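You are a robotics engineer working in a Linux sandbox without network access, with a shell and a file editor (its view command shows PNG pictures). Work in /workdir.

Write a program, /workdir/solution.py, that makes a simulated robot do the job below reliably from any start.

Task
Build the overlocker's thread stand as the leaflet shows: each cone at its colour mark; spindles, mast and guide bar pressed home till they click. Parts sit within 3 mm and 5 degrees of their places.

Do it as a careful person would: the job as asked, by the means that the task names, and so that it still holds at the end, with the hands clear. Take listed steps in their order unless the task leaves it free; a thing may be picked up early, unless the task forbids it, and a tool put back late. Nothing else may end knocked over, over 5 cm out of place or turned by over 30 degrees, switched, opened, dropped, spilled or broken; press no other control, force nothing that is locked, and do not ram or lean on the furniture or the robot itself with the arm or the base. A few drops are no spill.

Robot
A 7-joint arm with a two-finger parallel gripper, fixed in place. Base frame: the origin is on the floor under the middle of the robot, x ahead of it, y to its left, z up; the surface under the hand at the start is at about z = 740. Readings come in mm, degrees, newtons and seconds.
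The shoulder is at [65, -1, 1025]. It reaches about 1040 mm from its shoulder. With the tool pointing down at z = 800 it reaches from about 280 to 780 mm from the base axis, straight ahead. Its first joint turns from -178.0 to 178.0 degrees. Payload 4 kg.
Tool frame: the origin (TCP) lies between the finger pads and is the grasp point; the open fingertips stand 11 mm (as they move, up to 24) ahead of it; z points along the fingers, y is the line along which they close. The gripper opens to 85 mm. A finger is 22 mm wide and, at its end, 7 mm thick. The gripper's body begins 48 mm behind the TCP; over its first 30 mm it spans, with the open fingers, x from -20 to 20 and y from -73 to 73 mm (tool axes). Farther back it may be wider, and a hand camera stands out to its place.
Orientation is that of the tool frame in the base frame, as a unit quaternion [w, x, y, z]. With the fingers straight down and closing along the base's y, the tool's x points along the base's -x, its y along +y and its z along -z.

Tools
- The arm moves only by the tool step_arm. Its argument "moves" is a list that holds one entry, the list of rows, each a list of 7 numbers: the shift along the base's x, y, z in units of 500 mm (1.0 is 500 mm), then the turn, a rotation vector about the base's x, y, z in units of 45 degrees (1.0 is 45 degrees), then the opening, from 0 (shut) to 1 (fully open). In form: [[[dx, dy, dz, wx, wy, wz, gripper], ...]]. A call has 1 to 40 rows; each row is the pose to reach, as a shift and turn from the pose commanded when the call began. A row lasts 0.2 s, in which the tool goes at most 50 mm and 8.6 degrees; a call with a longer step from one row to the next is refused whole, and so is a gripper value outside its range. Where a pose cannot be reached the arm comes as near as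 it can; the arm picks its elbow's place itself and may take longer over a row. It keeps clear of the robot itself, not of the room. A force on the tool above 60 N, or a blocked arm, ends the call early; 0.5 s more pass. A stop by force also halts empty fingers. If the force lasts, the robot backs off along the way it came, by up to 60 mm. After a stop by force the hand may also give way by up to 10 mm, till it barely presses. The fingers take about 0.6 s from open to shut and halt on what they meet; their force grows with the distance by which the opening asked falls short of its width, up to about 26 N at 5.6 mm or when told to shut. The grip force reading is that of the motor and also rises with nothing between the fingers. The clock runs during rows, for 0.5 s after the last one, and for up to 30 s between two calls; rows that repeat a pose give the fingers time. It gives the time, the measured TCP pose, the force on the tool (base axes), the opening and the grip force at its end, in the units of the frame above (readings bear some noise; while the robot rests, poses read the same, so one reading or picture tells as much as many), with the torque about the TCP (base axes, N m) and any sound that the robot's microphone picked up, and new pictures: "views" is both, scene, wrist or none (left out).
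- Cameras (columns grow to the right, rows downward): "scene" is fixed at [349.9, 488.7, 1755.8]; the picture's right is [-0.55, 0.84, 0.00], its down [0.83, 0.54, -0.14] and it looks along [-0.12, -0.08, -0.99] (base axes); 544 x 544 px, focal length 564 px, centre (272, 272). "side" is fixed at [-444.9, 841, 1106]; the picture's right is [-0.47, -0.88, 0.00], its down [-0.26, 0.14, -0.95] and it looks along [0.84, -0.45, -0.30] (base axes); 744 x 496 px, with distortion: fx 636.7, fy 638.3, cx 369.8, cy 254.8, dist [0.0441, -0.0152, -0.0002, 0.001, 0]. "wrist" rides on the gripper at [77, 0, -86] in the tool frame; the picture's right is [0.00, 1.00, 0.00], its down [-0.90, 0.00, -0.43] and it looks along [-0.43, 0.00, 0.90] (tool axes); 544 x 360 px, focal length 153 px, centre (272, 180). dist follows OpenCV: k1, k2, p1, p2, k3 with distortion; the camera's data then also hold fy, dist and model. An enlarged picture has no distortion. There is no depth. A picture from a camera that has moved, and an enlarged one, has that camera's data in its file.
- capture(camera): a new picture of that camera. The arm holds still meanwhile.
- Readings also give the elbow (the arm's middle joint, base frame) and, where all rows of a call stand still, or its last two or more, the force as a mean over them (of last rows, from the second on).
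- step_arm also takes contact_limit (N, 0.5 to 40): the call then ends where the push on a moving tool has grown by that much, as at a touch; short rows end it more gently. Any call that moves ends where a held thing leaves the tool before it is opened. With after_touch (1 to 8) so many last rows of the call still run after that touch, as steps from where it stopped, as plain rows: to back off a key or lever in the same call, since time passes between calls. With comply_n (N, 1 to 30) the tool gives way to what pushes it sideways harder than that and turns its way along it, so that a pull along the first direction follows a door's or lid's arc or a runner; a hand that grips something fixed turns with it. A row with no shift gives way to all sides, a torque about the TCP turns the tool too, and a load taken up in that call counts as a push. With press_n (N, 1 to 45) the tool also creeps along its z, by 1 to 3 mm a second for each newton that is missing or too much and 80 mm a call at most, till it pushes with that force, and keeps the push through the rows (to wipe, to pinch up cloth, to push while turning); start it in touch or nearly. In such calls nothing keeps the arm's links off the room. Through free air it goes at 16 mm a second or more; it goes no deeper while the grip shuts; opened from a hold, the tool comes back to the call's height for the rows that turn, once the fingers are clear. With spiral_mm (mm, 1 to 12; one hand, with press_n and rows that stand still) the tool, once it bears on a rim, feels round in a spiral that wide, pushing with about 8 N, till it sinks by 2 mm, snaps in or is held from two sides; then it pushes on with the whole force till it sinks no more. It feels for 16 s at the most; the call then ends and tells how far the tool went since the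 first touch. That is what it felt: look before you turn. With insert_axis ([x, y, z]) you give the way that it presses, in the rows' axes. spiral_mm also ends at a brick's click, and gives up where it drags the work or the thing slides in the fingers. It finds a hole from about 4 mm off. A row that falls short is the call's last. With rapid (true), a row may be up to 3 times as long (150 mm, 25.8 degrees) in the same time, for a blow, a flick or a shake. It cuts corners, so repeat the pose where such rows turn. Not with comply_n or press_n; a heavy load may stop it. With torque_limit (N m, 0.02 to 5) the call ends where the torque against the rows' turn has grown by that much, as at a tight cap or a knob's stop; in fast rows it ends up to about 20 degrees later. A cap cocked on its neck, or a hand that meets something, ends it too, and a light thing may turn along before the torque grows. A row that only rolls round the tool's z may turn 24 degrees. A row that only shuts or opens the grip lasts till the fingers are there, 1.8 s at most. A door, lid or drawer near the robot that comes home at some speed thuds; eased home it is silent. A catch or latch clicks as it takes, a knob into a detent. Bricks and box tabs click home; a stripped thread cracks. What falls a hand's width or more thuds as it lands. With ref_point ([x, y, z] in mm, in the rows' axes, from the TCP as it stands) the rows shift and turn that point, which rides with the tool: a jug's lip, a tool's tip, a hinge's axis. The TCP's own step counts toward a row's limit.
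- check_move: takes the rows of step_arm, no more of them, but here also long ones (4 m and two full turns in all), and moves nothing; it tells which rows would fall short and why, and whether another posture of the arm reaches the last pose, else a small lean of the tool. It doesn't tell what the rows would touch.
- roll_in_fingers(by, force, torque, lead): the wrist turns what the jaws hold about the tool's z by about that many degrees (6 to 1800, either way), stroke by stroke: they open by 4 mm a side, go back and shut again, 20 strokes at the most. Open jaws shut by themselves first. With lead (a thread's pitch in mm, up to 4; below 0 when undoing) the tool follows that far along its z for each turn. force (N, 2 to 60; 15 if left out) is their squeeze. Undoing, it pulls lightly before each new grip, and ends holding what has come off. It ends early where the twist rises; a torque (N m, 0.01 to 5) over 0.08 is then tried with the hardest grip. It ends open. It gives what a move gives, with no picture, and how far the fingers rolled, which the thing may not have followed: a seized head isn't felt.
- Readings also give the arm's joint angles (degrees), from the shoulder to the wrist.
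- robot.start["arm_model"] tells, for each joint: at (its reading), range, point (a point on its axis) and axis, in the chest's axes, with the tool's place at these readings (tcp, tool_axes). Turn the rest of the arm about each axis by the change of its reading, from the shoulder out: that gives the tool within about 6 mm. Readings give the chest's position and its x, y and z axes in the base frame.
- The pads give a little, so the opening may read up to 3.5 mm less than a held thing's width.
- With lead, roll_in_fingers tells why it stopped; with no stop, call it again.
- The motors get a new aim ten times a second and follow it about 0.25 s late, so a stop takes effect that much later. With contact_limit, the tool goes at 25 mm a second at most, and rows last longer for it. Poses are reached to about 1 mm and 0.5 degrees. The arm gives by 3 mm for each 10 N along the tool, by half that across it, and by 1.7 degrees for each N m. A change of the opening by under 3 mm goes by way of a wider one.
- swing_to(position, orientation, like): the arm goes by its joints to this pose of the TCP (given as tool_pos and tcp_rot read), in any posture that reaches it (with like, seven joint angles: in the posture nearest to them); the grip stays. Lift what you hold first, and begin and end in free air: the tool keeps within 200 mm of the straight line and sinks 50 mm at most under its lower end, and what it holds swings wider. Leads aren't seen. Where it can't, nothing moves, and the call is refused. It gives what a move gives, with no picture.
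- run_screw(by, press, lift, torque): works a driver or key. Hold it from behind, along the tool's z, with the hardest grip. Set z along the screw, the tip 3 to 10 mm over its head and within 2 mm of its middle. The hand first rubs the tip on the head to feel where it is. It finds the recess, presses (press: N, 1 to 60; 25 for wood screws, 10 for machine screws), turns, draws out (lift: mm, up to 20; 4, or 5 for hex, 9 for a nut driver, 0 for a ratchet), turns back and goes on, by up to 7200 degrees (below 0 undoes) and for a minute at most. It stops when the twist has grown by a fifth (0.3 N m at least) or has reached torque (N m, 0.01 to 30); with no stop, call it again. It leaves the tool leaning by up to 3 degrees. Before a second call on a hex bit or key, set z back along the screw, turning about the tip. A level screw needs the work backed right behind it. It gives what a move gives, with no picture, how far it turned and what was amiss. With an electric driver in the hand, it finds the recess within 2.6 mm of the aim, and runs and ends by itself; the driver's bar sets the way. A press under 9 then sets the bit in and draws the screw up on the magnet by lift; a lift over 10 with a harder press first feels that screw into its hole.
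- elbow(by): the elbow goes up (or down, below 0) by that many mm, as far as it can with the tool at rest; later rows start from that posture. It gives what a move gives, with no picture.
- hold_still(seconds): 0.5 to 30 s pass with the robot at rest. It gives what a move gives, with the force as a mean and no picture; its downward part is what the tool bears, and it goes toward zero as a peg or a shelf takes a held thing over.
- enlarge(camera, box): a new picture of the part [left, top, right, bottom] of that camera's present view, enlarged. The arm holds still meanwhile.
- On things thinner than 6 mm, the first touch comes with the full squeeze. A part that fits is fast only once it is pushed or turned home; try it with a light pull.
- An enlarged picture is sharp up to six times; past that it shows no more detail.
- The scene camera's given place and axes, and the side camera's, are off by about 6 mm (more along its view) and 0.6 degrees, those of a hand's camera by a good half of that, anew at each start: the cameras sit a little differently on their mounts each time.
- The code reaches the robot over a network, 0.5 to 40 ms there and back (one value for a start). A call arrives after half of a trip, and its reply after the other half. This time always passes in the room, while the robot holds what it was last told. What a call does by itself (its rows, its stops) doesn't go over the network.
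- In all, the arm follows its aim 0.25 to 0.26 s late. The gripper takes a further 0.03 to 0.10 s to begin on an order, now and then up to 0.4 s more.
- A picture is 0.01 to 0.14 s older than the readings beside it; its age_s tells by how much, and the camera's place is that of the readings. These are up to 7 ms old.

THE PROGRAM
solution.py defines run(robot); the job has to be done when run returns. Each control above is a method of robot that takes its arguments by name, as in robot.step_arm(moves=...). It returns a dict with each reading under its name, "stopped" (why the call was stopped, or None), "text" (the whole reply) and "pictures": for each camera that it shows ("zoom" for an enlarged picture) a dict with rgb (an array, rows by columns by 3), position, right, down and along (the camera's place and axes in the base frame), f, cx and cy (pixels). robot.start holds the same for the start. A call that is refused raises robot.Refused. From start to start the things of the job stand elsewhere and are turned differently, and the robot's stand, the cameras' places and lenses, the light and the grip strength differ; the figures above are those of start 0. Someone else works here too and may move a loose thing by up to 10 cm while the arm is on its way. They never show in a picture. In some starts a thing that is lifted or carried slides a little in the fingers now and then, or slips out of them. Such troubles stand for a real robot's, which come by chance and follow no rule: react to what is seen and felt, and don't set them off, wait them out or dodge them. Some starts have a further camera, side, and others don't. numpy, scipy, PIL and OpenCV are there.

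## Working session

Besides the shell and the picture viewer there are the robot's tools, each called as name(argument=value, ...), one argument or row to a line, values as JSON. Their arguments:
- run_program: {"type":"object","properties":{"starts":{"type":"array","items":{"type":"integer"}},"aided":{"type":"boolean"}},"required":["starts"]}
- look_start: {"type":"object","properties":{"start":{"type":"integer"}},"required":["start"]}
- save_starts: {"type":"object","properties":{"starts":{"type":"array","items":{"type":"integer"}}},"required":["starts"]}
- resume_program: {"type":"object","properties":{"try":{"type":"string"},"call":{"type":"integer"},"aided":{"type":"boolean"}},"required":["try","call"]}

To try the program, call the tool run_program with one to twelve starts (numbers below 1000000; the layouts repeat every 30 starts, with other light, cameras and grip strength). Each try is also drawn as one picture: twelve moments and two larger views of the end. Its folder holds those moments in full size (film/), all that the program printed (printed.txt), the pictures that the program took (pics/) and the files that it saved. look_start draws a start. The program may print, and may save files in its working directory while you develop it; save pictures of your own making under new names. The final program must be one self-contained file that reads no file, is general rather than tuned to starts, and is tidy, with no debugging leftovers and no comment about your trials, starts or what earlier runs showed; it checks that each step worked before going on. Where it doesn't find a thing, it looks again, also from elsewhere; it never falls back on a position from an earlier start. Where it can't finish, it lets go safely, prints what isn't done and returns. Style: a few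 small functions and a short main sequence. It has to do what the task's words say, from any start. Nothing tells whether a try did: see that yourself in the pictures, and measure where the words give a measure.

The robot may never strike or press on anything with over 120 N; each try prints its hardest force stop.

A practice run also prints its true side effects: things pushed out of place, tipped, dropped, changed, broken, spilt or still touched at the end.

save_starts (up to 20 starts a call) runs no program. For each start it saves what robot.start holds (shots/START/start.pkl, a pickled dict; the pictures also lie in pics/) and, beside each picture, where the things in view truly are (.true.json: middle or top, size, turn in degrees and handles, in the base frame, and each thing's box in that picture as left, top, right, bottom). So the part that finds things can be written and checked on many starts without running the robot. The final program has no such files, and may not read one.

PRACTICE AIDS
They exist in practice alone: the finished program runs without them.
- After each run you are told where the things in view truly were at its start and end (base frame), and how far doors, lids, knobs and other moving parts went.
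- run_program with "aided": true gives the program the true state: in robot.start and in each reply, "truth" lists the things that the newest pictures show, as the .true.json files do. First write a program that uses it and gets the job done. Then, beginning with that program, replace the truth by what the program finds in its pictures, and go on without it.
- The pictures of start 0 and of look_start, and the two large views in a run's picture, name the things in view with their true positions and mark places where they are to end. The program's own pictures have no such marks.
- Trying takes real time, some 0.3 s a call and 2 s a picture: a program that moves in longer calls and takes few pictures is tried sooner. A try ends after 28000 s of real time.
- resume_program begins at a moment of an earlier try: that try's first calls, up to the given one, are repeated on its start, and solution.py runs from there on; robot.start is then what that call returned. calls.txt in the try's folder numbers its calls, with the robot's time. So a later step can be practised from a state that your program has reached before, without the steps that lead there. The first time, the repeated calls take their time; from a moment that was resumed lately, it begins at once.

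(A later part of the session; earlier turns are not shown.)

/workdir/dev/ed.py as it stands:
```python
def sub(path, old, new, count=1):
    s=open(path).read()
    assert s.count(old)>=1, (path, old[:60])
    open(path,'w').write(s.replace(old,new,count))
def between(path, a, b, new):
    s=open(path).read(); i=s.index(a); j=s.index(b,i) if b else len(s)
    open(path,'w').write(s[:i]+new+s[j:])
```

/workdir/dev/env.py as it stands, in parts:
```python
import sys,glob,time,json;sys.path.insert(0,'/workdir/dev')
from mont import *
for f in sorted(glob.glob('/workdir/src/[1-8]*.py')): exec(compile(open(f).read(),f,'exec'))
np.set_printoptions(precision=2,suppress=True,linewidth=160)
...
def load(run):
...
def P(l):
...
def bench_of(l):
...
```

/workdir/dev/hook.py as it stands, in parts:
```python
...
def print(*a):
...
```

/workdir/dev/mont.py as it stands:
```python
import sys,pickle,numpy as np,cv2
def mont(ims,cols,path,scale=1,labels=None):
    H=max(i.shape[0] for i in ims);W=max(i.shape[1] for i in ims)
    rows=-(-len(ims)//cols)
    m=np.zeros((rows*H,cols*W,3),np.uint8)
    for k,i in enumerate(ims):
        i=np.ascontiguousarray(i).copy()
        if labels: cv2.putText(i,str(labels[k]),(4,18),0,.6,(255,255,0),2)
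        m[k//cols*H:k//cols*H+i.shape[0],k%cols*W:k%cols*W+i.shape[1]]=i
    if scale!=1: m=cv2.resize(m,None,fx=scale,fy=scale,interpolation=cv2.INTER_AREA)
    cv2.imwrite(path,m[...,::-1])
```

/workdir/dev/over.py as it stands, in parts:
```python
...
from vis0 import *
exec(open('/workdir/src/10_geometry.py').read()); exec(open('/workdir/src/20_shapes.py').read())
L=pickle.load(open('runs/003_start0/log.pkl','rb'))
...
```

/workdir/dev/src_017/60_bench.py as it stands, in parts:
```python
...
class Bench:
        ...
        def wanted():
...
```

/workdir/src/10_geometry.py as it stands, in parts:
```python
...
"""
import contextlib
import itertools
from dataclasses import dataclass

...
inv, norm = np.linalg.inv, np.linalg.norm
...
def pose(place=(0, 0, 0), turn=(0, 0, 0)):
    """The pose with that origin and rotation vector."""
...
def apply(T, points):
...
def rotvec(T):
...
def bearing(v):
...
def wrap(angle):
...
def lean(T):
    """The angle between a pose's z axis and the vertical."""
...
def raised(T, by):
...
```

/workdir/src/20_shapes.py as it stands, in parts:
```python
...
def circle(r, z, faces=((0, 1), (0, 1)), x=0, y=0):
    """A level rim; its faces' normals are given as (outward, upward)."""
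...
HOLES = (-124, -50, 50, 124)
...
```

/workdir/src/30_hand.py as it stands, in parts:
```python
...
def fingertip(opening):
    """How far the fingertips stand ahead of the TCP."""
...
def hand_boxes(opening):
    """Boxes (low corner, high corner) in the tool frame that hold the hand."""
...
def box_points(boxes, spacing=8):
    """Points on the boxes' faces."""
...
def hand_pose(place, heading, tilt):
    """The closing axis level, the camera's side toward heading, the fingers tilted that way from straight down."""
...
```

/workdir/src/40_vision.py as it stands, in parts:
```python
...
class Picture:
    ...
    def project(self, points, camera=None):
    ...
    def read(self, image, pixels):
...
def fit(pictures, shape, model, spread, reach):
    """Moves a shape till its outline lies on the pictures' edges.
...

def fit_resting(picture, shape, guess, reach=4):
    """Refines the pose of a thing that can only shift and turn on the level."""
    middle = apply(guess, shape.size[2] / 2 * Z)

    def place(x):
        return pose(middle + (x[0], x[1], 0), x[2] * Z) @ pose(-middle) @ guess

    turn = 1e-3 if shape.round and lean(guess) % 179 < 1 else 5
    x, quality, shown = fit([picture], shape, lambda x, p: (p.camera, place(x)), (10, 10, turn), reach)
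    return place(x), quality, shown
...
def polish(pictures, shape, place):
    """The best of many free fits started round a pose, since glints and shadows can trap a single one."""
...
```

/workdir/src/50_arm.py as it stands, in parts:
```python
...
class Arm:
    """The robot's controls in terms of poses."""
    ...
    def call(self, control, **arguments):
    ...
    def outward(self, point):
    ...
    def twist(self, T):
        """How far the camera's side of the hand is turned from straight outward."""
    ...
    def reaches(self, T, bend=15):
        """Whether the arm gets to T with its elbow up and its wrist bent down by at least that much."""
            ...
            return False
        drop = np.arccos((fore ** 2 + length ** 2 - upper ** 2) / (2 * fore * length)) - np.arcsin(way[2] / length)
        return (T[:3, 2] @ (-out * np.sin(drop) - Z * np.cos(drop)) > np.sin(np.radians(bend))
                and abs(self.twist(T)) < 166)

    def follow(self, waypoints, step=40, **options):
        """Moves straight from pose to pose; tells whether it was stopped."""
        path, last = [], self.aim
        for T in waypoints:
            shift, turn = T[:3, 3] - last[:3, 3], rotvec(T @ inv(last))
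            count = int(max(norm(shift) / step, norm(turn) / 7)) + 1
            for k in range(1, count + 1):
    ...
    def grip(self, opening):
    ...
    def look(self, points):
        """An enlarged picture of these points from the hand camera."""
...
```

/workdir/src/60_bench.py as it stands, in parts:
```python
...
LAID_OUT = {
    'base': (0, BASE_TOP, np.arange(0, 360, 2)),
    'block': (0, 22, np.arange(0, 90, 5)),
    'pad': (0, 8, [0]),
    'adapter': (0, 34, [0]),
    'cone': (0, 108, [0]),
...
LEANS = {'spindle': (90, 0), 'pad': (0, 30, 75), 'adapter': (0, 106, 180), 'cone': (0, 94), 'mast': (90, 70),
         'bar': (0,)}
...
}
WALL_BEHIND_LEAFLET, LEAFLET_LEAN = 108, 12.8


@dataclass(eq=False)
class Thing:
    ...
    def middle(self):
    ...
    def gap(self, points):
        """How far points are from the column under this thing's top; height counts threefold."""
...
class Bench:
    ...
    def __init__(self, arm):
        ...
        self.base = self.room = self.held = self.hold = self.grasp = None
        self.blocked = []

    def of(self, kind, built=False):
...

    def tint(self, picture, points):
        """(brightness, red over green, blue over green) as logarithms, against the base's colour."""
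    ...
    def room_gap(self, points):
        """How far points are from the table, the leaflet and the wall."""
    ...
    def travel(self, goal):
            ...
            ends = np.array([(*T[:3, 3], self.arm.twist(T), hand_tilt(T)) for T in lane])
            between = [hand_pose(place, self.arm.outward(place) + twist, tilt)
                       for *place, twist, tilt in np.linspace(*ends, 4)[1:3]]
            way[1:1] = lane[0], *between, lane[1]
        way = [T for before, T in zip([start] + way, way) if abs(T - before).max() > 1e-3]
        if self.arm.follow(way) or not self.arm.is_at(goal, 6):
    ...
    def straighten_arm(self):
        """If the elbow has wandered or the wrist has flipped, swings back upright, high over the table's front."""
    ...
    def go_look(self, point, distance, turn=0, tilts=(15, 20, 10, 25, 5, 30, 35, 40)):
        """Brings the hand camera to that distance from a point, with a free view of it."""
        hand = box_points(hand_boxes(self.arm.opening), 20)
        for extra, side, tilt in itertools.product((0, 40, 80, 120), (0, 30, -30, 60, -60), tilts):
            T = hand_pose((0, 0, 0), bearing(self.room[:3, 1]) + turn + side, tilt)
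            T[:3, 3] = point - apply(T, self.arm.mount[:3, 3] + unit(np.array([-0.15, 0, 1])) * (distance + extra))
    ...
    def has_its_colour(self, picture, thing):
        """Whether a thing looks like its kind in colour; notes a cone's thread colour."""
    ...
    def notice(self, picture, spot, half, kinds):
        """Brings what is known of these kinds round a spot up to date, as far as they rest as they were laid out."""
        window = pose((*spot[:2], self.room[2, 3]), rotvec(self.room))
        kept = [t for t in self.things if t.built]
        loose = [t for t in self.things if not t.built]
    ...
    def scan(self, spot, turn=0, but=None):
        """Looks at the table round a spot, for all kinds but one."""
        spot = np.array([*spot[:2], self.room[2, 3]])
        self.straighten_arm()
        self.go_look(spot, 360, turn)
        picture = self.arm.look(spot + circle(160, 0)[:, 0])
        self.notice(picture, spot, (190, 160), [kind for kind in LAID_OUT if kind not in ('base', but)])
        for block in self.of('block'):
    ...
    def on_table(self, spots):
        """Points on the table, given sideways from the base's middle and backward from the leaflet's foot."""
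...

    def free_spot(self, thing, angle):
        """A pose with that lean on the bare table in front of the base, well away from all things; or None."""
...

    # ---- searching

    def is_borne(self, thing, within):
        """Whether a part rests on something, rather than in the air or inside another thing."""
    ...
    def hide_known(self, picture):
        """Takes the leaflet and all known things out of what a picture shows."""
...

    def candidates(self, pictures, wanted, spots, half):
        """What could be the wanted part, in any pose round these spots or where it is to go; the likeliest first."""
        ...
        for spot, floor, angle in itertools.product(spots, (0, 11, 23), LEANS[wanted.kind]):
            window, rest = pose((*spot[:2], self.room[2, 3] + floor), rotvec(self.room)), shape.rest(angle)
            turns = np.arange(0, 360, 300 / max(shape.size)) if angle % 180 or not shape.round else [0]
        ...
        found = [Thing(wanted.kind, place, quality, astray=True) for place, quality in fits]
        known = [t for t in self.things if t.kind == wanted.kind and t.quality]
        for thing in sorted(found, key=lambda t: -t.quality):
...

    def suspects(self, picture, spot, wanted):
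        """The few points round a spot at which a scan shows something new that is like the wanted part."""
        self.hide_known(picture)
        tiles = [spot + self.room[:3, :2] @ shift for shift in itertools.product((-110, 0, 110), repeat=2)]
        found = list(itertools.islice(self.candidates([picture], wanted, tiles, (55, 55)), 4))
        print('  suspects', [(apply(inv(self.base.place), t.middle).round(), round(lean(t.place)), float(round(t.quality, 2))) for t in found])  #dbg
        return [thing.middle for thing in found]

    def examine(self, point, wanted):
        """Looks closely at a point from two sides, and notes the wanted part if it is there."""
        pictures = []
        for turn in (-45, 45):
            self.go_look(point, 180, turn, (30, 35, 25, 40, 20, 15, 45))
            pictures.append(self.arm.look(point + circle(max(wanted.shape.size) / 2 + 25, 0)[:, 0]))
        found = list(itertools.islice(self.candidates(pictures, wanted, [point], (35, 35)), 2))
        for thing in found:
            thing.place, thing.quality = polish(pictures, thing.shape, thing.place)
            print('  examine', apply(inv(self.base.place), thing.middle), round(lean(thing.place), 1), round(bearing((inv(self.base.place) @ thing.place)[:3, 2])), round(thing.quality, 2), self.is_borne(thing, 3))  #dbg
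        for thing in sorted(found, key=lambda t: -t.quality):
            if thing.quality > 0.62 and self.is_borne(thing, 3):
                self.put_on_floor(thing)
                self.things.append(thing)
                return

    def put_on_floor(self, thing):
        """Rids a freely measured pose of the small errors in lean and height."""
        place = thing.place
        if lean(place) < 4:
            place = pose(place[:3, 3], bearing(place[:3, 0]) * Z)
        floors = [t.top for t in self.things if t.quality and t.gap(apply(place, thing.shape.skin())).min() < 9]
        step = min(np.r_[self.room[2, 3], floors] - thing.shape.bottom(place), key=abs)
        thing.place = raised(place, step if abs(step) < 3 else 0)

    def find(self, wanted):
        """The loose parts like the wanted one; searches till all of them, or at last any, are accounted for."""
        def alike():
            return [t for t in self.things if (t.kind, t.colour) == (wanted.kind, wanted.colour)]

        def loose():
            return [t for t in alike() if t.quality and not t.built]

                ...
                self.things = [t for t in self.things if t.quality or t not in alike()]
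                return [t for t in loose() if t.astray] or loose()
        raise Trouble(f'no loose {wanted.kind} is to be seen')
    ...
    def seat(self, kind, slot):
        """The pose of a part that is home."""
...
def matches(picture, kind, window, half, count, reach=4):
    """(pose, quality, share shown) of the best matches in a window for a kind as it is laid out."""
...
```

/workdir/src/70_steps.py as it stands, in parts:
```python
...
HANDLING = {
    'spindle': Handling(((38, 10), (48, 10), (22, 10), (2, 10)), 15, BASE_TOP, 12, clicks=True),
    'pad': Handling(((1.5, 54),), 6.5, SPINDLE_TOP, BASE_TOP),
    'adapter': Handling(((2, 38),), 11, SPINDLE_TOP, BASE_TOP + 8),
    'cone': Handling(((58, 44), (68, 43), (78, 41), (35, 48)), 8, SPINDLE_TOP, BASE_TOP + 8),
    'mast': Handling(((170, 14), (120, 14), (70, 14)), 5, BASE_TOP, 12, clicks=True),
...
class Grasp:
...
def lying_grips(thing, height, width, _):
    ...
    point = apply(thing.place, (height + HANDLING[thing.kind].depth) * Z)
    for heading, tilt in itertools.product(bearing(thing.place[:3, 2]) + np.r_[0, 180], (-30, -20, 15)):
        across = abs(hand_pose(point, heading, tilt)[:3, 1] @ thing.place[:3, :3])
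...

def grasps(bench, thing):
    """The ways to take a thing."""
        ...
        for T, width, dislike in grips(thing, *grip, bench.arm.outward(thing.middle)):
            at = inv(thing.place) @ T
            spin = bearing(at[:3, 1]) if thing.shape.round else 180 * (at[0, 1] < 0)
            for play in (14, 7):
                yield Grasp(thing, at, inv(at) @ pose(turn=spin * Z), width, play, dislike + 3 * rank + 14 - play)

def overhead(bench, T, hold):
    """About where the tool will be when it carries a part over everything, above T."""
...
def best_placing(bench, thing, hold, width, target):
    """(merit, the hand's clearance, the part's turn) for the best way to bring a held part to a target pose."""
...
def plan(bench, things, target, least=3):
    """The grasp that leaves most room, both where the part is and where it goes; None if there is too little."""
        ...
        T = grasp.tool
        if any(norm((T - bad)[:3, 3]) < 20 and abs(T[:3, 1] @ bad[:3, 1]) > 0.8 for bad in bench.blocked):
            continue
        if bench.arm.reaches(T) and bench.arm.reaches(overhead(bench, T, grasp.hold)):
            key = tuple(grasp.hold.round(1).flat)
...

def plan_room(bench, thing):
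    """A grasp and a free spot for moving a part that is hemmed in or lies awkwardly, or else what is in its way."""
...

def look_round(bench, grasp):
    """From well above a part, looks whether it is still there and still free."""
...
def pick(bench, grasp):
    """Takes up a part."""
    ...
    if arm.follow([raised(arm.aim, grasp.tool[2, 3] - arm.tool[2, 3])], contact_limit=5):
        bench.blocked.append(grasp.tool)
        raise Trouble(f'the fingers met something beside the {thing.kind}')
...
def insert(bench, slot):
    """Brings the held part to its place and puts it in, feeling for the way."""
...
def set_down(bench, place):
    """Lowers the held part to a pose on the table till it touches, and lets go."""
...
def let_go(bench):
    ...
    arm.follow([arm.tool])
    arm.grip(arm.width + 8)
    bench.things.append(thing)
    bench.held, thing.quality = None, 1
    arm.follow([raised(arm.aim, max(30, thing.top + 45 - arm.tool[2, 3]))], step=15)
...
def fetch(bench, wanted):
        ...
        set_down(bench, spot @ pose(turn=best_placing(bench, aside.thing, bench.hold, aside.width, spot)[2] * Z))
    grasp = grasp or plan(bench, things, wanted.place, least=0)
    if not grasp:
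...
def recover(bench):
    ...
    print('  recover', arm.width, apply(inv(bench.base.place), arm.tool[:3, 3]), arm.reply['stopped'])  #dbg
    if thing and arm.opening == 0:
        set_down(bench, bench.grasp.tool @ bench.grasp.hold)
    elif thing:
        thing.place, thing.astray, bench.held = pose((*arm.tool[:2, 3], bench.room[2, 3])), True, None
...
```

View /workdir/pics/show.png

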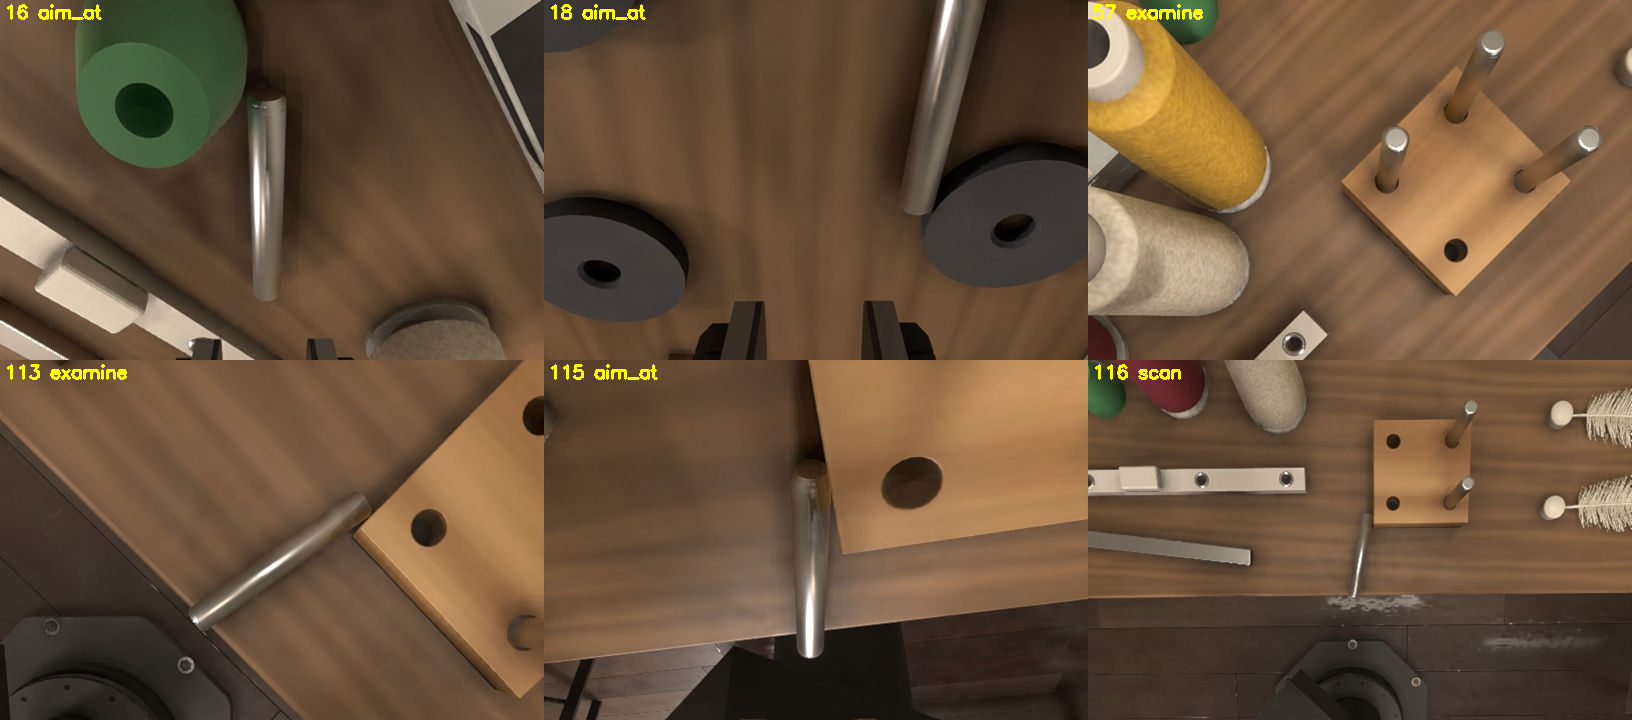

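```bash
cd /workdir; cat > dev/z1.py <<'E'
from env import *
L=load('020_start11')['log']
ims=[]
for i in (13,14,16,29,31,22,23,113,114,115):
    l=L[i];p=P(l)
    t=[t for t in l['truth'] if t['name']=='spindle' and t['tilt']>45]
    if not t: continue
    t=t[0]
    if i==13: print(t)
    u,v=p.project(np.array(t['centre'],float))
    im=cv2.getRectSubPix(l['rgb'],(260,260),(float(u),float(v)))
    ims.append(cv2.resize(im,None,fx=1.55,fy=1.55,interpolation=cv2.INTER_CUBIC))
mont(ims,4,'/workdir/pics/show.png')
E
python3 dev/z1.py
```

```text
{'name': 'spindle', 'centre': [264.0, 458.0, 745.0], 'size': [10.0, 10.0, 74.0], 'yaw': -176.0, 'tilt': 90, 'foot_top_z': [738.0, 752.0]}
```

View /workdir/pics/show.png

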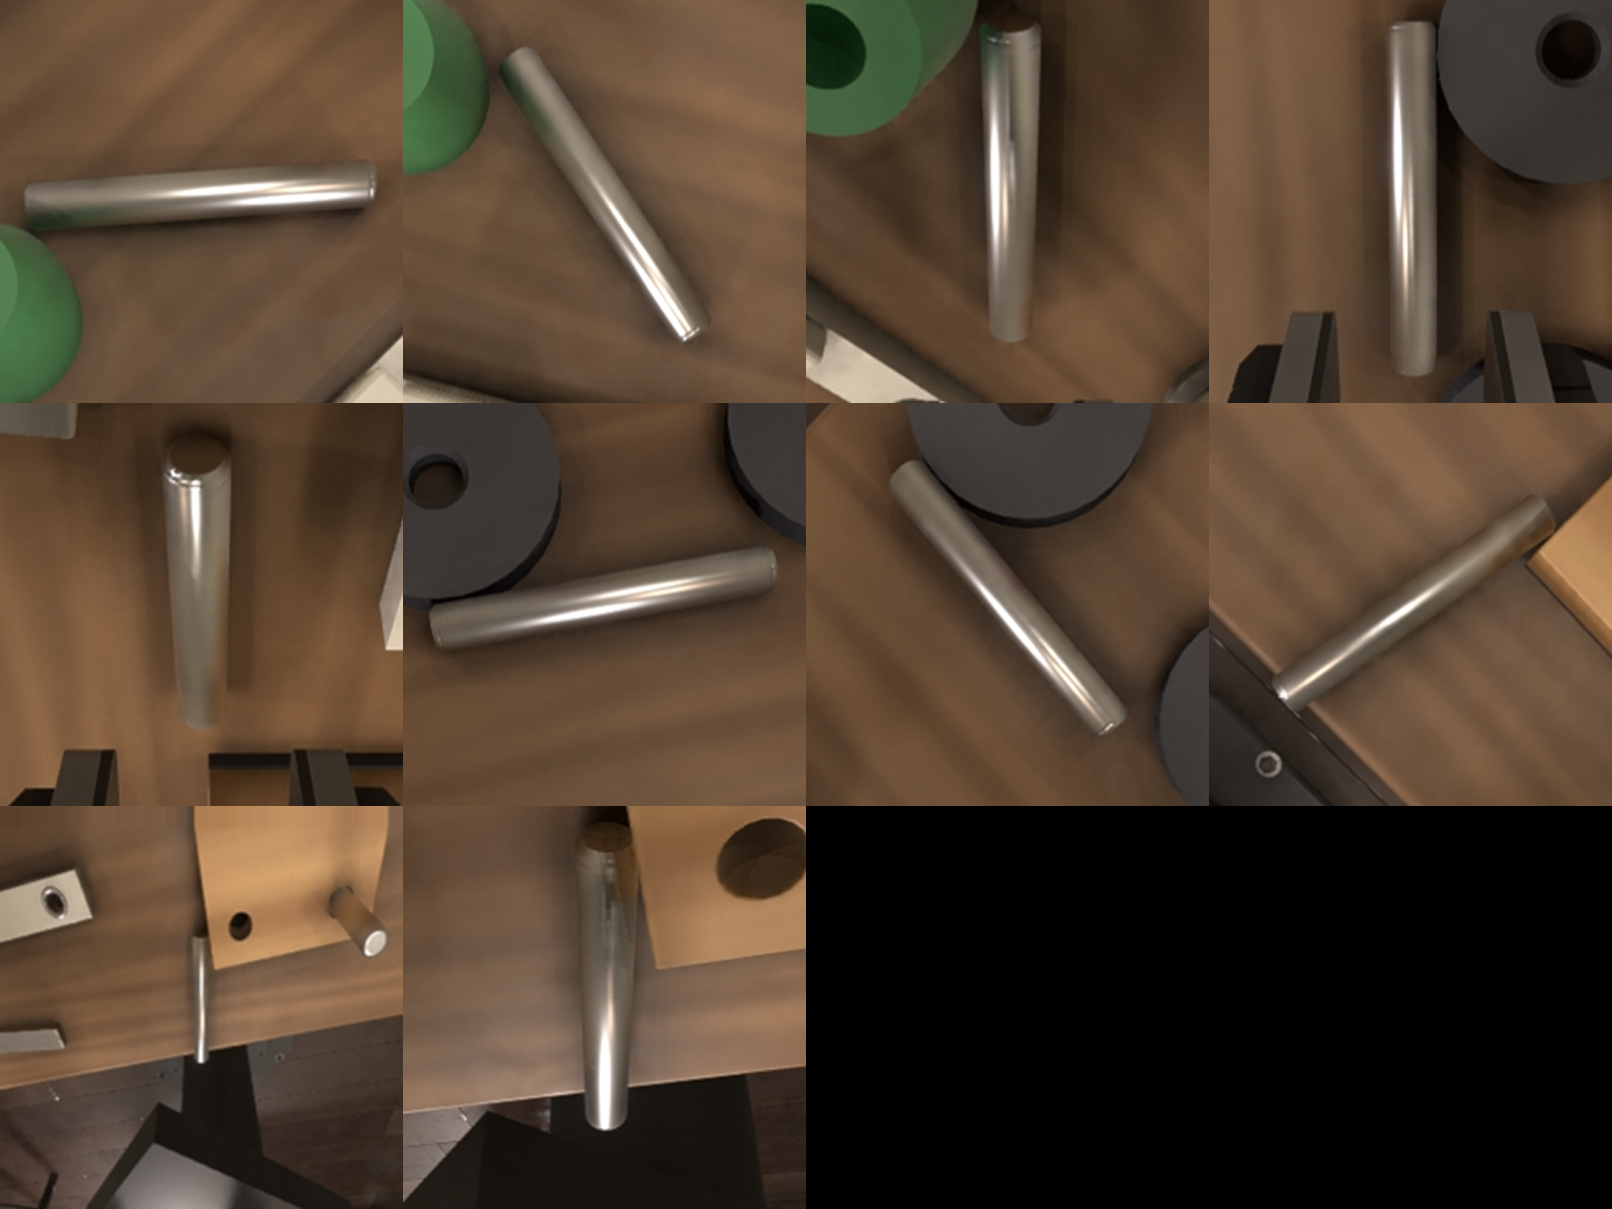

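```bash
cd /workdir; cat > dev/z2.py <<'E'
from env import *
D=load('020_start11');s=D['start'];m=s['arm_model']
for k in m: print(k,m[k])
print(s['chest position'])
E
python3 dev/z2.py; cat dev/v9.py; grep -h "gripped" runs/020_start1*/out.txt | cut -c1-200| tail -12
```

```text
at [88.04, 22.82, -2.51, 88.35, 1.05, 68.85, 89.27]
range [[-175.0, 175.0], [-126.0, 126.0], [-175.0, 175.0], [2.0, 145.0], [-175.0, 175.0], [-117.0, 117.0], [-175.0, 175.0]]
point [[60.0, 0.0, -128.4], [65.4, -0.2, 0.0], [74.5, 81.1, 193.9], [71.0, 162.7, 387.9], [62.1, 357.0, 312.8], [60.7, 455.8, 274.6], [60.6, 455.8, 107.2]]
axis [[0.0, 0.0, 1.0], [-0.9994, 0.0343, 0.0], [-0.0133, -0.3877, -0.9217], [-0.9998, -0.006, 0.017], [0.0117, -0.9326, 0.3608], [-0.9999, -0.0126, -0.0001], [-0.0001, 0.0, 1.0]]
slides [False, False, False, False, False, False, False]
tcp [60.6, 455.8, -34.9]
tool_axes [[-1.0, 0.0001, -0.0001], [0.0001, 1.0, 0.0], [0.0001, 0.0, -1.0]]
[-0.1, 0.1, 1024.8]
from env import *
import sys
runs=[f"010_start{n}" for n in (10,12,14,15,17,18,19)]+["006_start0","009_start1","009_start2"]
for run in runs[int(sys.argv[1])::2]:
    D=load(run);L=D['log'];b=bench_of(L[10])
    class R: start=D['start']
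    b.arm=arm=Arm(R);l=L[0];l['C']=L[10]['C'];b.room=find_leaflet(P(l),b.base.place);B=b.base.place
    out=[];t0=time.time()
    for kind,slots in [(k,HOLES) for k in('spindle','pad','adapter','cone')]+[('mast',[0]),('bar',[0])]:
        for k,slot in enumerate(slots):
            target=B@pose((slot,0,HANDLING[kind].seat))
            for _ in range(4):
                th=[t for t in b.of(kind) if t.colour in(None,k)]
                g=plan(b,th,target)
                if g: break
                a,spot=plan_room(b,th[0])
                if not a: break
                out.append(f'aside {a.thing.kind}{a.thing.colour} to {apply(inv(B),spot[:3,3])[:2].round()} gap {min(t.gap(spot[None,:3,3])[0] for t in b.things):.0f}');a.thing.place=spot
            g=g or plan(b,th,target,0)
            if g:
                t=g.thing;pl=best_placing(b,t,g.hold,g.width,target)
                if g.dislike>3 or grasp_room(b,g)<5 or pl[1]<5: out.append(f"{kind}{k} t{180-lean(g.tool):.0f} h{wrap(bearing(g.tool[:3,1])+90-arm.outward(t.middle)):.0f} w{g.width} p{g.play} r{grasp_room(b,g):.0f}/{pl[1]:.0f}")
            else: out.append(f'FAIL {kind}{k}');t=th[0]
            t.place,t.built=target,True
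    print(run,round(time.time()-t0),'; '.join(out),flush=True)
[132|30]   gripped 9.8 [ 0.4 -0.2  0.1] 23.6 [69.9, 61.7, -35.2, 70.3, 29.7, 44.7, 23.2]
[152|32]   gripped 9.5 [1.  0.7 0.2] 23.3 [83.6, 45.5, 8.0, 109.2, 27.9, 45.7, 35.8]
[194|39]   gripped 53.1 [-0.2  0.1  2. ] 23.4 [93.8, 61.6, 5.5, 59.4, -7.0, 44.2, 4.2]
[217|44]   gripped 52.2 [-1.1  0.1  0.3] 24.5 [86.6, 60.7, -9.2, 62.4, 11.6, 42.8, -7.1]
[244|50]   gripped 37.9 [-0.7 -0.4  0. ] 23.2 [74.2, 45.2, -6.5, 99.7, 12.8, 20.5, -11.0]
[271|56]   gripped 43.6 [0.8 0.5 2.1] 24.2 [40.1, 34.2, -2.5, 108.9, 3.7, 21.9, -3.2]
[402|105]   gripped 45.0 [0.  0.1 0. ] 23.6 [76.3, 38.6, 30.1, 105.6, -13.8, 30.0, -38.5]
[429|111]   gripped 10.0 [-0.4 -0.2  0.4] 23.6 [50.5, 31.2, 12.0, 119.1, -20.0, 21.3, 20.5]
[485|124]   gripped 13.8 [ 0.8 -0.4 -0.3] 23.6 [96.6, 57.4, 5.3, 76.0, 12.7, 72.2, 28.4]
[508|129]   gripped 14.1 [-0.3 -0.7  0.7] 23.4 [91.7, 58.0, -5.1, 74.8, 20.9, 74.9, 22.9]
[538|134]   gripped 32.1 [0.1 0.8 0.6] 23.9 [78.5, 37.3, 6.4, 114.7, 2.3, 19.6, -30.9]
[561|139]   gripped 32.2 [-0.5 -0.5  0.9] 23.9 [66.5, 38.2, -10.9, 114.4, 32.1, 22.2, -58.3]
```

```bash
cd /workdir; cp -r src dev/src_020; cat > dev/p1.py <<'E'
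import sys;sys.path.insert(0,'/workdir/dev')
from ed import *
V,A,B,S,M=['/workdir/src/'+n for n in('40_vision.py','50_arm.py','60_bench.py','70_steps.py','90_main.py')]
# fit_resting over several pictures
sub(V,'def fit_resting(picture, shape','def fit_resting(pictures, shape')
sub(V,'fit([picture], shape, lambda x, p: (p.camera, place(x)), (10, 10, turn), reach)','fit(pictures, shape, lambda x, p: (p.camera, place(x)), (10, 10, turn), reach)')
s=open(B).read().replace('fit_resting(picture,','fit_resting([picture],');open(B,'w').write(s)
# wrist limit
between(A,"        drop = np.arccos","    def follow",'''        drop = np.arccos((fore ** 2 + length ** 2 - upper ** 2) / (2 * fore * length)) - np.arcsin(way[2] / length)
        along, under = T[:3, 2] @ (out * np.cos(drop) - Z * np.sin(drop)), -T[:3, 2] @ (out * np.sin(drop) + Z * np.cos(drop))
        return under > np.sin(np.radians(bend)) and along > np.cos(np.radians(110)) and abs(self.twist(T)) < 166

    def within_reach(self, place, twist, tilt):
        """The hand's pose at that place, its tilt changed as little as the arm's joints allow."""
        poses = [hand_pose(place, self.outward(place) + twist, tilt + by) for by in (0, -10, 10, -20, 20, -30, 30)]
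        return next((T for T in poses if self.reaches(T, -90)), poses[0])

''')
between(B,"            between = [hand_pose","        way = [T for before",'''            way[1:1] = [self.arm.within_reach(row[:3], *row[3:]) for row in np.linspace(*ends, 4)]
''')
sub(B,'''        hand = box_points(hand_boxes(self.arm.opening), 20)
''','''        hand = box_points(hand_boxes(self.arm.opening), 20)
        self.straighten_arm()
''')
sub(B,'''        self.straighten_arm()
        self.go_look(spot, 360, turn)''','''        self.go_look(spot, 360, turn)''')
between(B,"    def free_spot","    # ---- searching",'''    def free_spots(self, thing, angle, shunned):
        """Poses with that lean on the bare table in front of the base, the farthest from all things first."""
        spots, options = self.on_table(itertools.product(range(-280, 281, 20), range(-280, -159, 20))), []
        others = [t for t in self.things if t is not thing]
        turns = (0,) if angle < 45 else (90, -90) if max(thing.shape.size) > 150 else (180, 90, -90, 0)
        for turn in turns:
            rest = pose(turn=rotvec(self.room) + turn * Z) @ thing.shape.rest(angle)
            rest = pose(-apply(rest, thing.shape.size[2] / 2 * Z) * (1, 1, 0)) @ rest
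            points = (spots[:, None] + apply(rest, thing.shape.edges[::2, 0]) * (1, 1, 0)).reshape(-1, 3)
            gaps = np.array([t.gap(points).reshape(len(spots), -1).min(1) for t in others])
            room = (gaps.T - [(t.top - self.room[2, 3]) / 4 for t in others]).min(1).clip(None, 55)
            merit = np.where(gaps.min(0) > 8, room + norm((spots - shunned)[:, :2], axis=1).clip(None, 200) / 8, -np.inf)
            for _ in range(3):
                best = np.argmax(merit)
                options.append((merit[best], pose(spots[best]) @ rest))
                merit[norm(spots - spots[best], axis=1) < 70] = -np.inf
        return [place for merit, place in sorted(options, key=lambda option: -option[0]) if merit > -np.inf]

''')
between(B,"    def suspects","    def find(",'''    def suspects(self, picture, spot, wanted):
        """The few points round a spot at which a scan shows something new that is like the wanted part."""
        found, kind = [], wanted.kind
        if kind in LAID_OUT:
            found = [Thing(kind, place, quality) for place, quality, _ in matches(picture, kind, self.window(spot), VIEW, 6)]
            found = [t for t in found if t.quality > 0.5 and self.is_new_one(t, wanted, [picture], [])]
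        self.hide_known(picture)
        tiles = [spot + self.room[:3, :2] @ shift for shift in itertools.product((-110, 0, 110), repeat=2)]
        found += itertools.islice(self.candidates([picture], wanted, tiles, (55, 55)), 4)
        print('  suspects', [(apply(inv(self.base.place), t.middle).round(), round(lean(t.place)), float(round(t.quality, 2))) for t in found])  #dbg
        return [thing.middle for thing in sorted(found, key=lambda t: -t.quality)]

    def examine(self, point, wanted):
        """Looks closely at a point from two sides, and notes the wanted part if it is there."""
        pictures, size = [], max(wanted.shape.size)
        for turn in (-45, 45):
            self.go_look(point, max(180, size), turn, (30, 35, 25, 40, 20, 15, 45))
            pictures.append(self.arm.look(point + circle(size / 2 + 25, 0)[:, 0]))
        self.note_best(pictures, point, wanted)

    def note_best(self, pictures, point, wanted):
        found = list(itertools.islice(self.candidates(pictures, wanted, [point], (35, 35)), 2))
        for thing in found:
            thing.place, thing.quality = polish(pictures, thing.shape, thing.place)
            print('  examine', apply(inv(self.base.place), thing.middle), round(lean(thing.place), 1), round(bearing((inv(self.base.place) @ thing.place)[:3, 2])), round(thing.quality, 2), self.is_borne(thing, 3))  #dbg
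            self.put_on_floor(pictures, thing)
        found = [thing for thing in found if thing.quality > 0.62 and self.is_borne(thing, 3)]
        self.things += sorted(found, key=lambda t: -t.quality)[:1]

    def put_on_floor(self, pictures, thing):
        """Prefers a plain rest on the table or on a level top to a freely measured pose, if it fits about as well."""
        shape, skin = thing.shape, apply(thing.place, thing.shape.skin())
        angle = min(LEANS[thing.kind], key=lambda angle: abs(angle - lean(thing.place)))
        turn = bearing(thing.place[:3, 2]) - 90 if angle % 180 else bearing(thing.place[:3, 0])
        place = pose(turn=turn * Z) @ shape.rest(angle)
        floors = [self.room[2, 3]] + [t.top for t in self.things if t.quality and t.gap(skin).min() < 9]
        place[:2, 3] += (thing.middle - apply(place, shape.size[2] / 2 * Z))[:2]
        place[2, 3] += min(floors, key=lambda floor: abs(floor - skin[:, 2].min()))
        place, quality, shown = fit_resting(pictures, shape, place)
        print('   resting', round(quality, 2), round(shown, 2), apply(inv(self.base.place), Thing(thing.kind, place).middle))  #dbg
        if quality * min(1, shown + 0.2) > thing.quality - 0.07:
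            thing.place = place

''')
between(B,'''        known = [t for t in self.things if t.kind == wanted.kind and t.quality]''',"    def suspects",'''        earlier = []
        for thing in sorted(found, key=lambda t: -t.quality):
            if thing.quality > 0.4 and self.is_new_one(thing, wanted, pictures, earlier):
                earlier.append(thing)
                yield thing

''')
sub(B,'''    def candidates(self''','''    def is_new_one(self, thing, wanted, pictures, earlier):
        """Whether a match could be the wanted part, and is none that is known already."""
        known = earlier + [t for t in self.things if t.kind == wanted.kind and t.quality]
        return (all(norm(thing.middle - t.middle) > 20 for t in known)
                and any(self.has_its_colour(p, thing) for p in pictures) and thing.colour == wanted.colour
                and self.is_borne(thing, 6))

    def candidates(self''')
sub(B,"            window, rest = pose((*spot[:2], self.room[2, 3] + floor), rotvec(self.room)), shape.rest(angle)","            window, rest = raised(self.window(spot), floor), shape.rest(angle)")
sub(B,"        window = pose((*spot[:2], self.room[2, 3]), rotvec(self.room))\n","        window = self.window(spot)\n")
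sub(B,"    def tint(self",'''    def window(self, spot):
        """The level pose on the table under a spot."""
        return pose((*spot[:2], self.room[2, 3]), rotvec(self.room))

    def tint(self''')
sub(B,"        spot = np.array([*spot[:2], self.room[2, 3]])\n","        spot = self.window(spot)[:3, 3]\n")
sub(B,"self.notice(picture, spot, (190, 160),","self.notice(picture, spot, VIEW,")
sub(B,"WALL_BEHIND_LEAFLET, LEAFLET_LEAN = 108, 12.8\n","WALL_BEHIND_LEAFLET, LEAFLET_LEAN = 108, 12.8\nVIEW = 190, 160     # half the size of the table's patch that one scan covers\n")
sub(B,"self.blocked = []","self.failed = []    # tool poses of grasps that did not work out")
# steps
sub(S,"(-30, -20, 15)):","(-30, -20, 0, 15, 30)):")
sub(S,'''            at = inv(thing.place) @ T
''','''            at = inv(thing.place) @ T
            dislike += sum(15 for bad in bench.failed if norm((T - bad)[:3, 3]) < 20 and abs(T[:3, 1] @ bad[:3, 1]) > 0.8)
''')
between(S,"        if any(norm((T - bad)","        if bench.arm.reaches(T) and","")
between(S,"def plan_room","def look_round",'''def plan_move(bench, thing, shunned, target=None):
    """A grasp and a free spot for moving a part away from a point, such that it can go on from there to a target."""
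    for angle in LEANS[thing.kind][:2]:
        for spot in bench.free_spots(thing, angle, shunned) if angle < lean(thing.place) + 30 else []:
            grasp = plan(bench, [thing], spot)
            if grasp and (target is None or plan(bench.without([thing]), [Thing(thing.kind, spot)], target)):
                return grasp, spot
    return None


def plan_room(bench, thing, target):
    """The move that frees a part which is hemmed in or lies awkwardly: its own, or that of another in its way."""
    def in_the_way(other):
        return (other.top - bench.room[2, 3] + 40) / (other.gap(thing.middle[None] * (1, 1, 0))[0].clip(0) + 25)

    others = [t for t in bench.things if t is not thing and t.quality and not t.built and t.kind in HANDLING
              and t.kind != 'spindle']
    others = sorted(others, key=in_the_way, reverse=True)[:4]
    move = plan_move(bench, thing, thing.middle, target)
    for group in (group for count in (1, 2, 4) for group in itertools.combinations(others, count)):
        rest = bench.without(group)
        if not move and (plan(rest, [thing], target) or plan_move(rest, thing, thing.middle, target)):
            move = next(filter(None, (plan_move(bench, other, thing.middle) for other in group)), None)
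    return move


''')
sub(S,"bench.blocked.append(grasp.tool)","bench.failed.append(grasp.tool)")
between(S,"    for _ in range(4):\n        things = bench.find","    grasp = grasp or plan",'''    for _ in range(4):
        things = bench.find(wanted)
        grasp = plan(bench, things, wanted.place)
        move = None if grasp else plan_room(bench, things[0], wanted.place)
        if not move:
            break
        aside, spot = move
        print('  ASIDE', aside.thing.kind, aside.thing.colour, apply(inv(bench.base.place), spot[:3, 3]), round(lean(spot)), round(bearing((inv(bench.base.place) @ spot)[:3, 2])))  #dbg
        pick(bench, aside)
        set_down(bench, spot @ pose(turn=best_placing(bench, aside.thing, bench.hold, aside.width, spot)[2] * Z))
''')
sub(S,'''    if thing and arm.opening == 0:
''','''    if thing and arm.opening == 0:
        bench.failed.append(bench.grasp.tool)
''')
sub(S,'''    arm.grip(arm.width + 8)
    bench.things.append(thing)
''','''    if lean(thing.place) > 45 and thing.shape.round:
        arm.grip(arm.width + 3.5)
        arm.call('hold_still', seconds=2)    # it comes to rest between the fingers instead of rolling off
    arm.grip(arm.width + 8)
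    bench.things.append(thing)
''')
sub(B,"    def window(self",'''    def without(self, things):
        """The bench as it would be with these things gone."""
        bench = copy.copy(self)
        bench.things = [t for t in self.things if t not in things]
        return bench

    def window(self''')
sub('/workdir/src/10_geometry.py','import contextlib\n','import contextlib\nimport copy\n')
E
python3 dev/p1.py; grep -n "free_spot\|blocked" src/*.py | cut -c1-120; cat dev/t12.py; nproc
```

```text
src/60_bench.py:239:    def free_spots(self, thing, angle, shunned):
src/70_steps.py:123:        for spot in bench.free_spots(thing, angle, shunned) if angle < lean(thing.place) + 30 else [
from env import *
import re
rng=np.random.default_rng(0)
for run in ('019_start4','019_start7'):
    L=load(run)['log']
    for m in re.finditer(r'dropped (\w+) (\d+) \[\(array\(\[(.*?)\]\), (\d+)',open(f'/workdir/runs/{run}/out.txt').read()):
        kind,i,c=m[1],int(m[2]),np.array(eval(m[3]));b=bench_near(L,i);B=b.base.place
        tr=[np.array(t['centre']) for t in L[i]['truth']]
        b.things=[t for t in b.things if t.kind in('base','block','mast','bar') or any(norm(t.middle-c)<4 for c in tr)]
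        t0=time.time();ps=[P(L[i+2]),P(L[i+3])];F=list(b.candidates([P(L[i+2]),P(L[i+3])],Thing(kind,b.seat(kind,124),colour=0 if kind=='cone' else None),[apply(B,c+rng.uniform(-15,15,3))],(35,35)))
        for t in F[:2]: t.place,t.quality,_=polish(ps,t.shape,t.place)
        if 0: b.put_on_floor(F[0])
        print(run[-1],kind,i,c,m[4],round(time.time()-t0,1),[((apply(inv(B),t.middle)-c).round(1),round(lean(t.place)),float(round(t.quality,2))) for t in F])
2
```

```bash
cd /workdir; cat > dev/v10.py <<'E'
from env import *
import collections
runs=[f"017_start{n}" for n in (4,5,6,7,8,9)]+['020_start10','020_start11']
kinds=sys.argv[1].split(',');N=int(sys.argv[2]);part=int(sys.argv[3])
rng=np.random.default_rng(part);tally=collections.Counter()
STEPS=[(kind, slot, mark if kind == 'cone' else None) for kind in ('spindle', 'pad', 'adapter', 'cone') for mark, slot in enumerate(HOLES)] + [('mast', 0, None), ('bar', 0, None)]
def simfetch(b,t,target):
    out=[]
    for _ in range(4):
        g=plan(b,[t],target)
        if g: return out+['ok']
        mv=plan_room(b,t,target)
        if not mv: break
        out.append('self' if mv[0].thing is t else 'other');mv[0].thing.place=mv[1]
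    return out+['tight' if plan(b,[t],target,0) else 'FAIL']
for run in runs[part::2]:
    D=load(run);L=D['log']
    class R: start=D['start']
    for n in range(N):
        b=bench_of(L[10]);b.arm=Arm(R);B=b.base.place
        k=rng.choice([i for i,s in enumerate(STEPS) if s[0] in kinds])
        for kind,slot,col in STEPS[:k]:
            t=[t for t in b.of(kind) if t.colour==col][0];t.place,t.built=b.seat(kind,slot),True
        kind,slot,col=STEPS[k];t=[t for t in b.of(kind) if t.colour==col][0];b.things.remove(t)
        ang={'spindle':90,'pad':0,'adapter':rng.choice([0,106]),'cone':rng.choice([0,94,94]),'mast':90,'bar':0}[kind]
        while 1:
            c=apply(inv(B),t.middle)[:2];f=rng.uniform(0,.7);c=c*(1-f)+f*np.array([slot,-100])+rng.normal(0,50,2)
            yaw=rng.uniform(-180,180) if t.shape.round else rng.normal(90*(kind=='mast'),15)
            rest=t.shape.rest(ang);pl=B@pose((*c,0),yaw*Z)@pose(-apply(rest,t.shape.size[2]/2*Z)*(1,1,0))@rest
            sk=apply(pl,t.shape.skin())
            if c[1]>-265 and abs(c[0])<350 and min([o.gap(sk).min() for o in b.things]+[b.room_gap(sk+2*Z).min()])>0: break
        t.place,t.astray=pl,True;b.things.append(t);t0=time.time()
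        gap=min((o.gap(sk).min(),o.kind) for o in b.things if o is not t)
        o=simfetch(b,t,b.seat(kind,slot));tally[kind,ang,o[-1],len(o)]+=1
        if o[-1]!='ok' or time.time()-t0>25: print(run[4:],kind,slot,ang,c.round(),round(wrap(yaw+90)),o,'gap',round(gap[0]),gap[1],round(time.time()-t0),flush=True)
print(sorted(tally.items()))
E
cd dev; (python3 v10.py spindle 12 0 > /tmp/a0 2>&1 & python3 v10.py spindle 12 1 > /tmp/a1 2>&1; wait); cat /tmp/a0 /tmp/a1 | sed 's/np.int64//g'
```

```text
start6 spindle -124 90 [  59. -182.] -166 ['other', 'other', 'other', 'other', 'tight'] gap 2 bar 56
start6 spindle 50 90 [ 300. -142.] -99 ['FAIL'] gap 14 block 50
start10 spindle -124 90 [ 182. -108.] 108 ['other', 'other', 'other', 'other', 'FAIL'] gap 2 adapter 311
[(('spindle', 90, 'FAIL', 1), 1), (('spindle', 90, 'FAIL', 5), 1), (('spindle', 90, 'ok', 1), 19), (('spindle', 90, 'ok', 2), 23), (('spindle', 90, 'ok', 3), 3), (('spindle', 90, 'tight', 5), 1)]
start5 spindle 50 90 [ 252. -229.] 23 ['FAIL'] gap 0 block 131
start7 spindle -50 90 [ 144. -155.] 0 ['other', 'other', 'ok'] gap 1 bar 53
start11 spindle 50 90 [ 221. -119.] 18 ['other', 'self', 'ok'] gap 5 block 27
start11 spindle -124 90 [  -7. -151.] 8 ['other', 'self', 'ok'] gap 0 bar 25
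start11 spindle 124 90 [  93. -149.] -173 ['other', 'ok'] gap 2 bar 35
[(('spindle', 90, 'FAIL', 1), 1), (('spindle', 90, 'ok', 1), 8), (('spindle', 90, 'ok', 2), 27), (('spindle', 90, 'ok', 3), 11), (('spindle', 90, 'ok', 4), 1)]
```

```bash
cd /workdir; cat > dev/p2.py <<'E'
import sys;sys.path.insert(0,'/workdir/dev')
from ed import *
V,A,B,S,M=['/workdir/src/'+n for n in('40_vision.py','50_arm.py','60_bench.py','70_steps.py','90_main.py')]
between(S,"def grasps(","def overhead",'''def lengthwise_grips(thing):
    """(tool pose, width, dislike) for taking a spindle by its two ends, where it lies close along something."""
    width, _, length = thing.shape.size
    for side, tilt in itertools.product((-90, 90), (-25, -10, 10, 25)):
        heading = bearing(thing.place[:3, 2]) + side
        T = hand_pose(thing.middle - (width / 2 - 1.5) * Z, heading, tilt)
        for inset in (1, 4):
            yield T @ pose((np.sign(tilt) * (11 - inset), 0, -fingertip(length))), length, 14 - inset


def grasps(bench, thing):
    """The ways to take a thing."""
    grips, outward = standing_grips if lean(thing.place) < 45 else lying_grips, bench.arm.outward(thing.middle)
    ways = [(T, width, dislike + 3 * rank) for rank, grip in enumerate(HANDLING[thing.kind].grips)
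            for T, width, dislike in grips(thing, *grip, outward)]
    if thing.kind == 'spindle' and abs(lean(thing.place) - 90) < 2:
        ways += lengthwise_grips(thing)
    for T, width, dislike in ways:
        at = inv(thing.place) @ T
        spin = bearing(at[:3, 1]) if thing.shape.round else 180 * (at[0, 1] < 0)
        dislike += sum(15 for bad in bench.failed if norm((T - bad)[:3, 3]) < 20 and abs(T[:3, 1] @ bad[:3, 1]) > 0.8)
        for play in (min(14, 85 - width), 7):
            yield Grasp(thing, at, inv(at) @ pose(turn=spin * Z), width, play, dislike + 14 - play)


''')
sub(B,"                return [t for t in loose() if t.astray] or loose()","                return loose()")
between(S,"        grasp = plan(bench, things, wanted.place)\n","        if not move:",'''        grasp = plan(bench, [t for t in things if t.astray], wanted.place) or plan(bench, things, wanted.place)
        move = None if grasp else first(plan_room(bench, thing, wanted.place) for thing in things)
''')
sub(S,"next(filter(None, (plan_move(bench, other, thing.middle) for other in group)), None)","first(plan_move(bench, other, thing.middle) for other in group)")
sub(S,"def plan_move(",'''def first(plans):
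    return next(filter(None, plans), None)


def plan_move(''')
E
python3 dev/p2.py; cd dev; python3 - <<'E'
from ed import *
sub('v10.py',"out.append('self' if mv[0].thing is t else 'other');","out.append(f'self{mv[0].width:.0f}' if mv[0].thing is t else f'{mv[0].thing.kind}{apply(inv(B),mv[0].thing.middle)[:2].round()}>{apply(inv(B),mv[1][:3,3])[:2].round()}');")
sub('v10.py',"        t.place,t.astray=pl,True;","        if kind=='spindle': b.things=[o for o in b.things if o.built or o.kind!='spindle']\n        t.place,t.astray=pl,True;")
sub('v10.py',"if o[-1]!='ok' or time.time()-t0>25:","if o[-1]!='ok' or len(o)>2:")
E
(python3 v10.py spindle 12 0 > /tmp/a0 2>&1 & python3 v10.py spindle 12 1 > /tmp/a1 2>&1; wait); cat /tmp/a0 /tmp/a1 | sed 's/np.int64//g'
```

```text
start6 spindle -124 90 [  59. -182.] -166 ['bar[  29. -154.]>[ -42. -147.]', 'self74', 'ok'] gap 2 bar 20
start6 spindle 50 90 [ 300. -142.] -99 ['cone[272. -63.]>[ 19. -88.]', 'self74', 'ok'] gap 14 block 17
start6 spindle 124 90 [ 195. -122.] -147 ['bar[  29. -154.]>[  -2. -167.]', 'self10', 'ok'] gap 2 block 41
start10 spindle -124 90 [ 182. -108.] 108 ['cone[208.  27.]>[-114. -205.]', 'bar[  20. -146.]>[-276. -150.]', 'cone[296.  -6.]>[ 104. -118.]', 'cone[ 104. -118.]>[ 104. -118.]', 'FAIL'] gap 2 adapter 344
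[(('spindle', 90, 'FAIL', 5), 1), (('spindle', 90, 'ok', 1), 20), (('spindle', 90, 'ok', 2), 24), (('spindle', 90, 'ok', 3), 3)]
start9 spindle 124 90 [ 248. -103.] -150 ['cone[252. -62.]>[ 155. -190.]', 'self10', 'ok'] gap 0 block 21
start9 spindle 124 90 [199. -66.] 56 ['cone[252. -62.]>[ 155. -190.]', 'self10', 'ok'] gap 11 cone 25
start9 spindle -50 90 [194. -92.] 40 ['cone[252. -62.]>[ 155. -190.]', 'self10', 'ok'] gap 3 cone 22
start11 spindle -50 90 [  95. -110.] -81 ['cone[ 144. -102.]>[-158. -152.]', 'self10', 'ok'] gap 12 bar 18
start11 spindle 50 90 [ 221. -119.] 18 ['cone[251. -66.]>[-158. -152.]', 'self10', 'ok'] gap 5 block 28
start11 spindle -124 90 [ 199. -122.] -121 ['cone[ 144. -102.]>[-158. -152.]', 'self10', 'ok'] gap 8 bar 15
start11 spindle -124 90 [  -7. -151.] 8 ['bar[  28. -169.]>[-278. -153.]', 'self10', 'ok'] gap 0 bar 22
start11 spindle -124 90 [192. -75.] 66 ['cone[ 144. -102.]>[-158. -152.]', 'self74', 'ok'] gap 3 cone 24
[(('spindle', 90, 'ok', 1), 9), (('spindle', 90, 'ok', 2), 31), (('spindle', 90, 'ok', 3), 8)]
```

```bash
cd /workdir; cat > dev/p3.py <<'E'
import sys;sys.path.insert(0,'/workdir/dev')
from ed import *
V,A,B,S,M=['/workdir/src/'+n for n in('40_vision.py','50_arm.py','60_bench.py','70_steps.py','90_main.py')]
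between(B,"    def free_spots","    # ---- searching",'''    def free_spots(self, thing, angle):
        """Poses with that lean on the bare table in front of the base, the farthest from all things first."""
        reach = 320 - max(thing.shape.size) / 2
        spots, options = self.on_table(itertools.product(np.linspace(-reach, reach, 29), range(-280, -159, 20))), []
        others = [t for t in self.things if t is not thing]
        for turn in (0,) if angle < 45 else (90, -90) if thing.kind == 'mast' else (180, 90, -90, 0):
            rest = pose(turn=rotvec(self.room) + turn * Z) @ thing.shape.rest(angle)
            rest = pose(-apply(rest, thing.shape.size[2] / 2 * Z) * (1, 1, 0)) @ rest
            points = (spots[:, None] + apply(rest, thing.shape.edges[::2, 0]) * (1, 1, 0)).reshape(-1, 3)
            gaps = np.array([t.gap(points).reshape(len(spots), -1).min(1) for t in others])
            merit = (gaps.T - [(t.top - self.room[2, 3]) / 4 for t in others]).min(1).clip(None, 55)
            merit[gaps.min(0) < 8] = -np.inf
            for _ in range(4):
                best = np.argmax(merit)
                options.append((merit[best], pose(spots[best]) @ rest))
                merit[norm(spots - spots[best], axis=1) < 80] = -np.inf
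        return [place for merit, place in sorted(options, key=lambda option: -option[0]) if merit > -np.inf]

''')
between(S,"def plan_move","def plan_room",'''def plan_move(bench, thing, will_do):
    """A grasp and a free spot that will do for setting a part down elsewhere."""
    for angle in LEANS[thing.kind][:2]:
        for spot in bench.free_spots(thing, angle) if angle < lean(thing.place) + 30 else []:
            grasp = will_do(spot) and plan(bench, [thing], spot)
            if grasp:
                return grasp, spot
    return None


''')
between(S,"    others = [t for t in bench.things if t is not thing and t.quality and not t.built","def look_round",'''    def leads_on(spot):
        return plan(bench.without([thing]), [Thing(thing.kind, spot)], target)

    def is_far(spot):
        return norm((spot[:3, 3] - thing.middle)[:2]) > 150

    others = [t for t in bench.things if t is not thing and t.quality and not t.built
              and t.kind not in ('block', 'spindle')]
    others = sorted(others, key=in_the_way, reverse=True)[:4]
    move = plan_move(bench, thing, leads_on)
    for group in (group for count in (1, 2, 4) for group in itertools.combinations(others, count)):
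        rest = bench.without(group)
        if not move and (plan(rest, [thing], target) or plan_move(rest, thing, leads_on)):
            move = first(plan_move(bench, other, is_far) for other in group)
    return move


''')
E
python3 dev/p3.py; cd dev; (python3 v10.py pad,adapter,cone,mast,bar 16 0 > /tmp/a0 2>&1 & python3 v10.py pad,adapter,cone,mast,bar 16 1 > /tmp/a1 2>&1; wait); cat /tmp/a0 /tmp/a1 | sed 's/np.int64//g'
```

```text
Still running in the background as job /tmp/bash_jobs.1000/50ac98cc5e5e (pid 5357).
```

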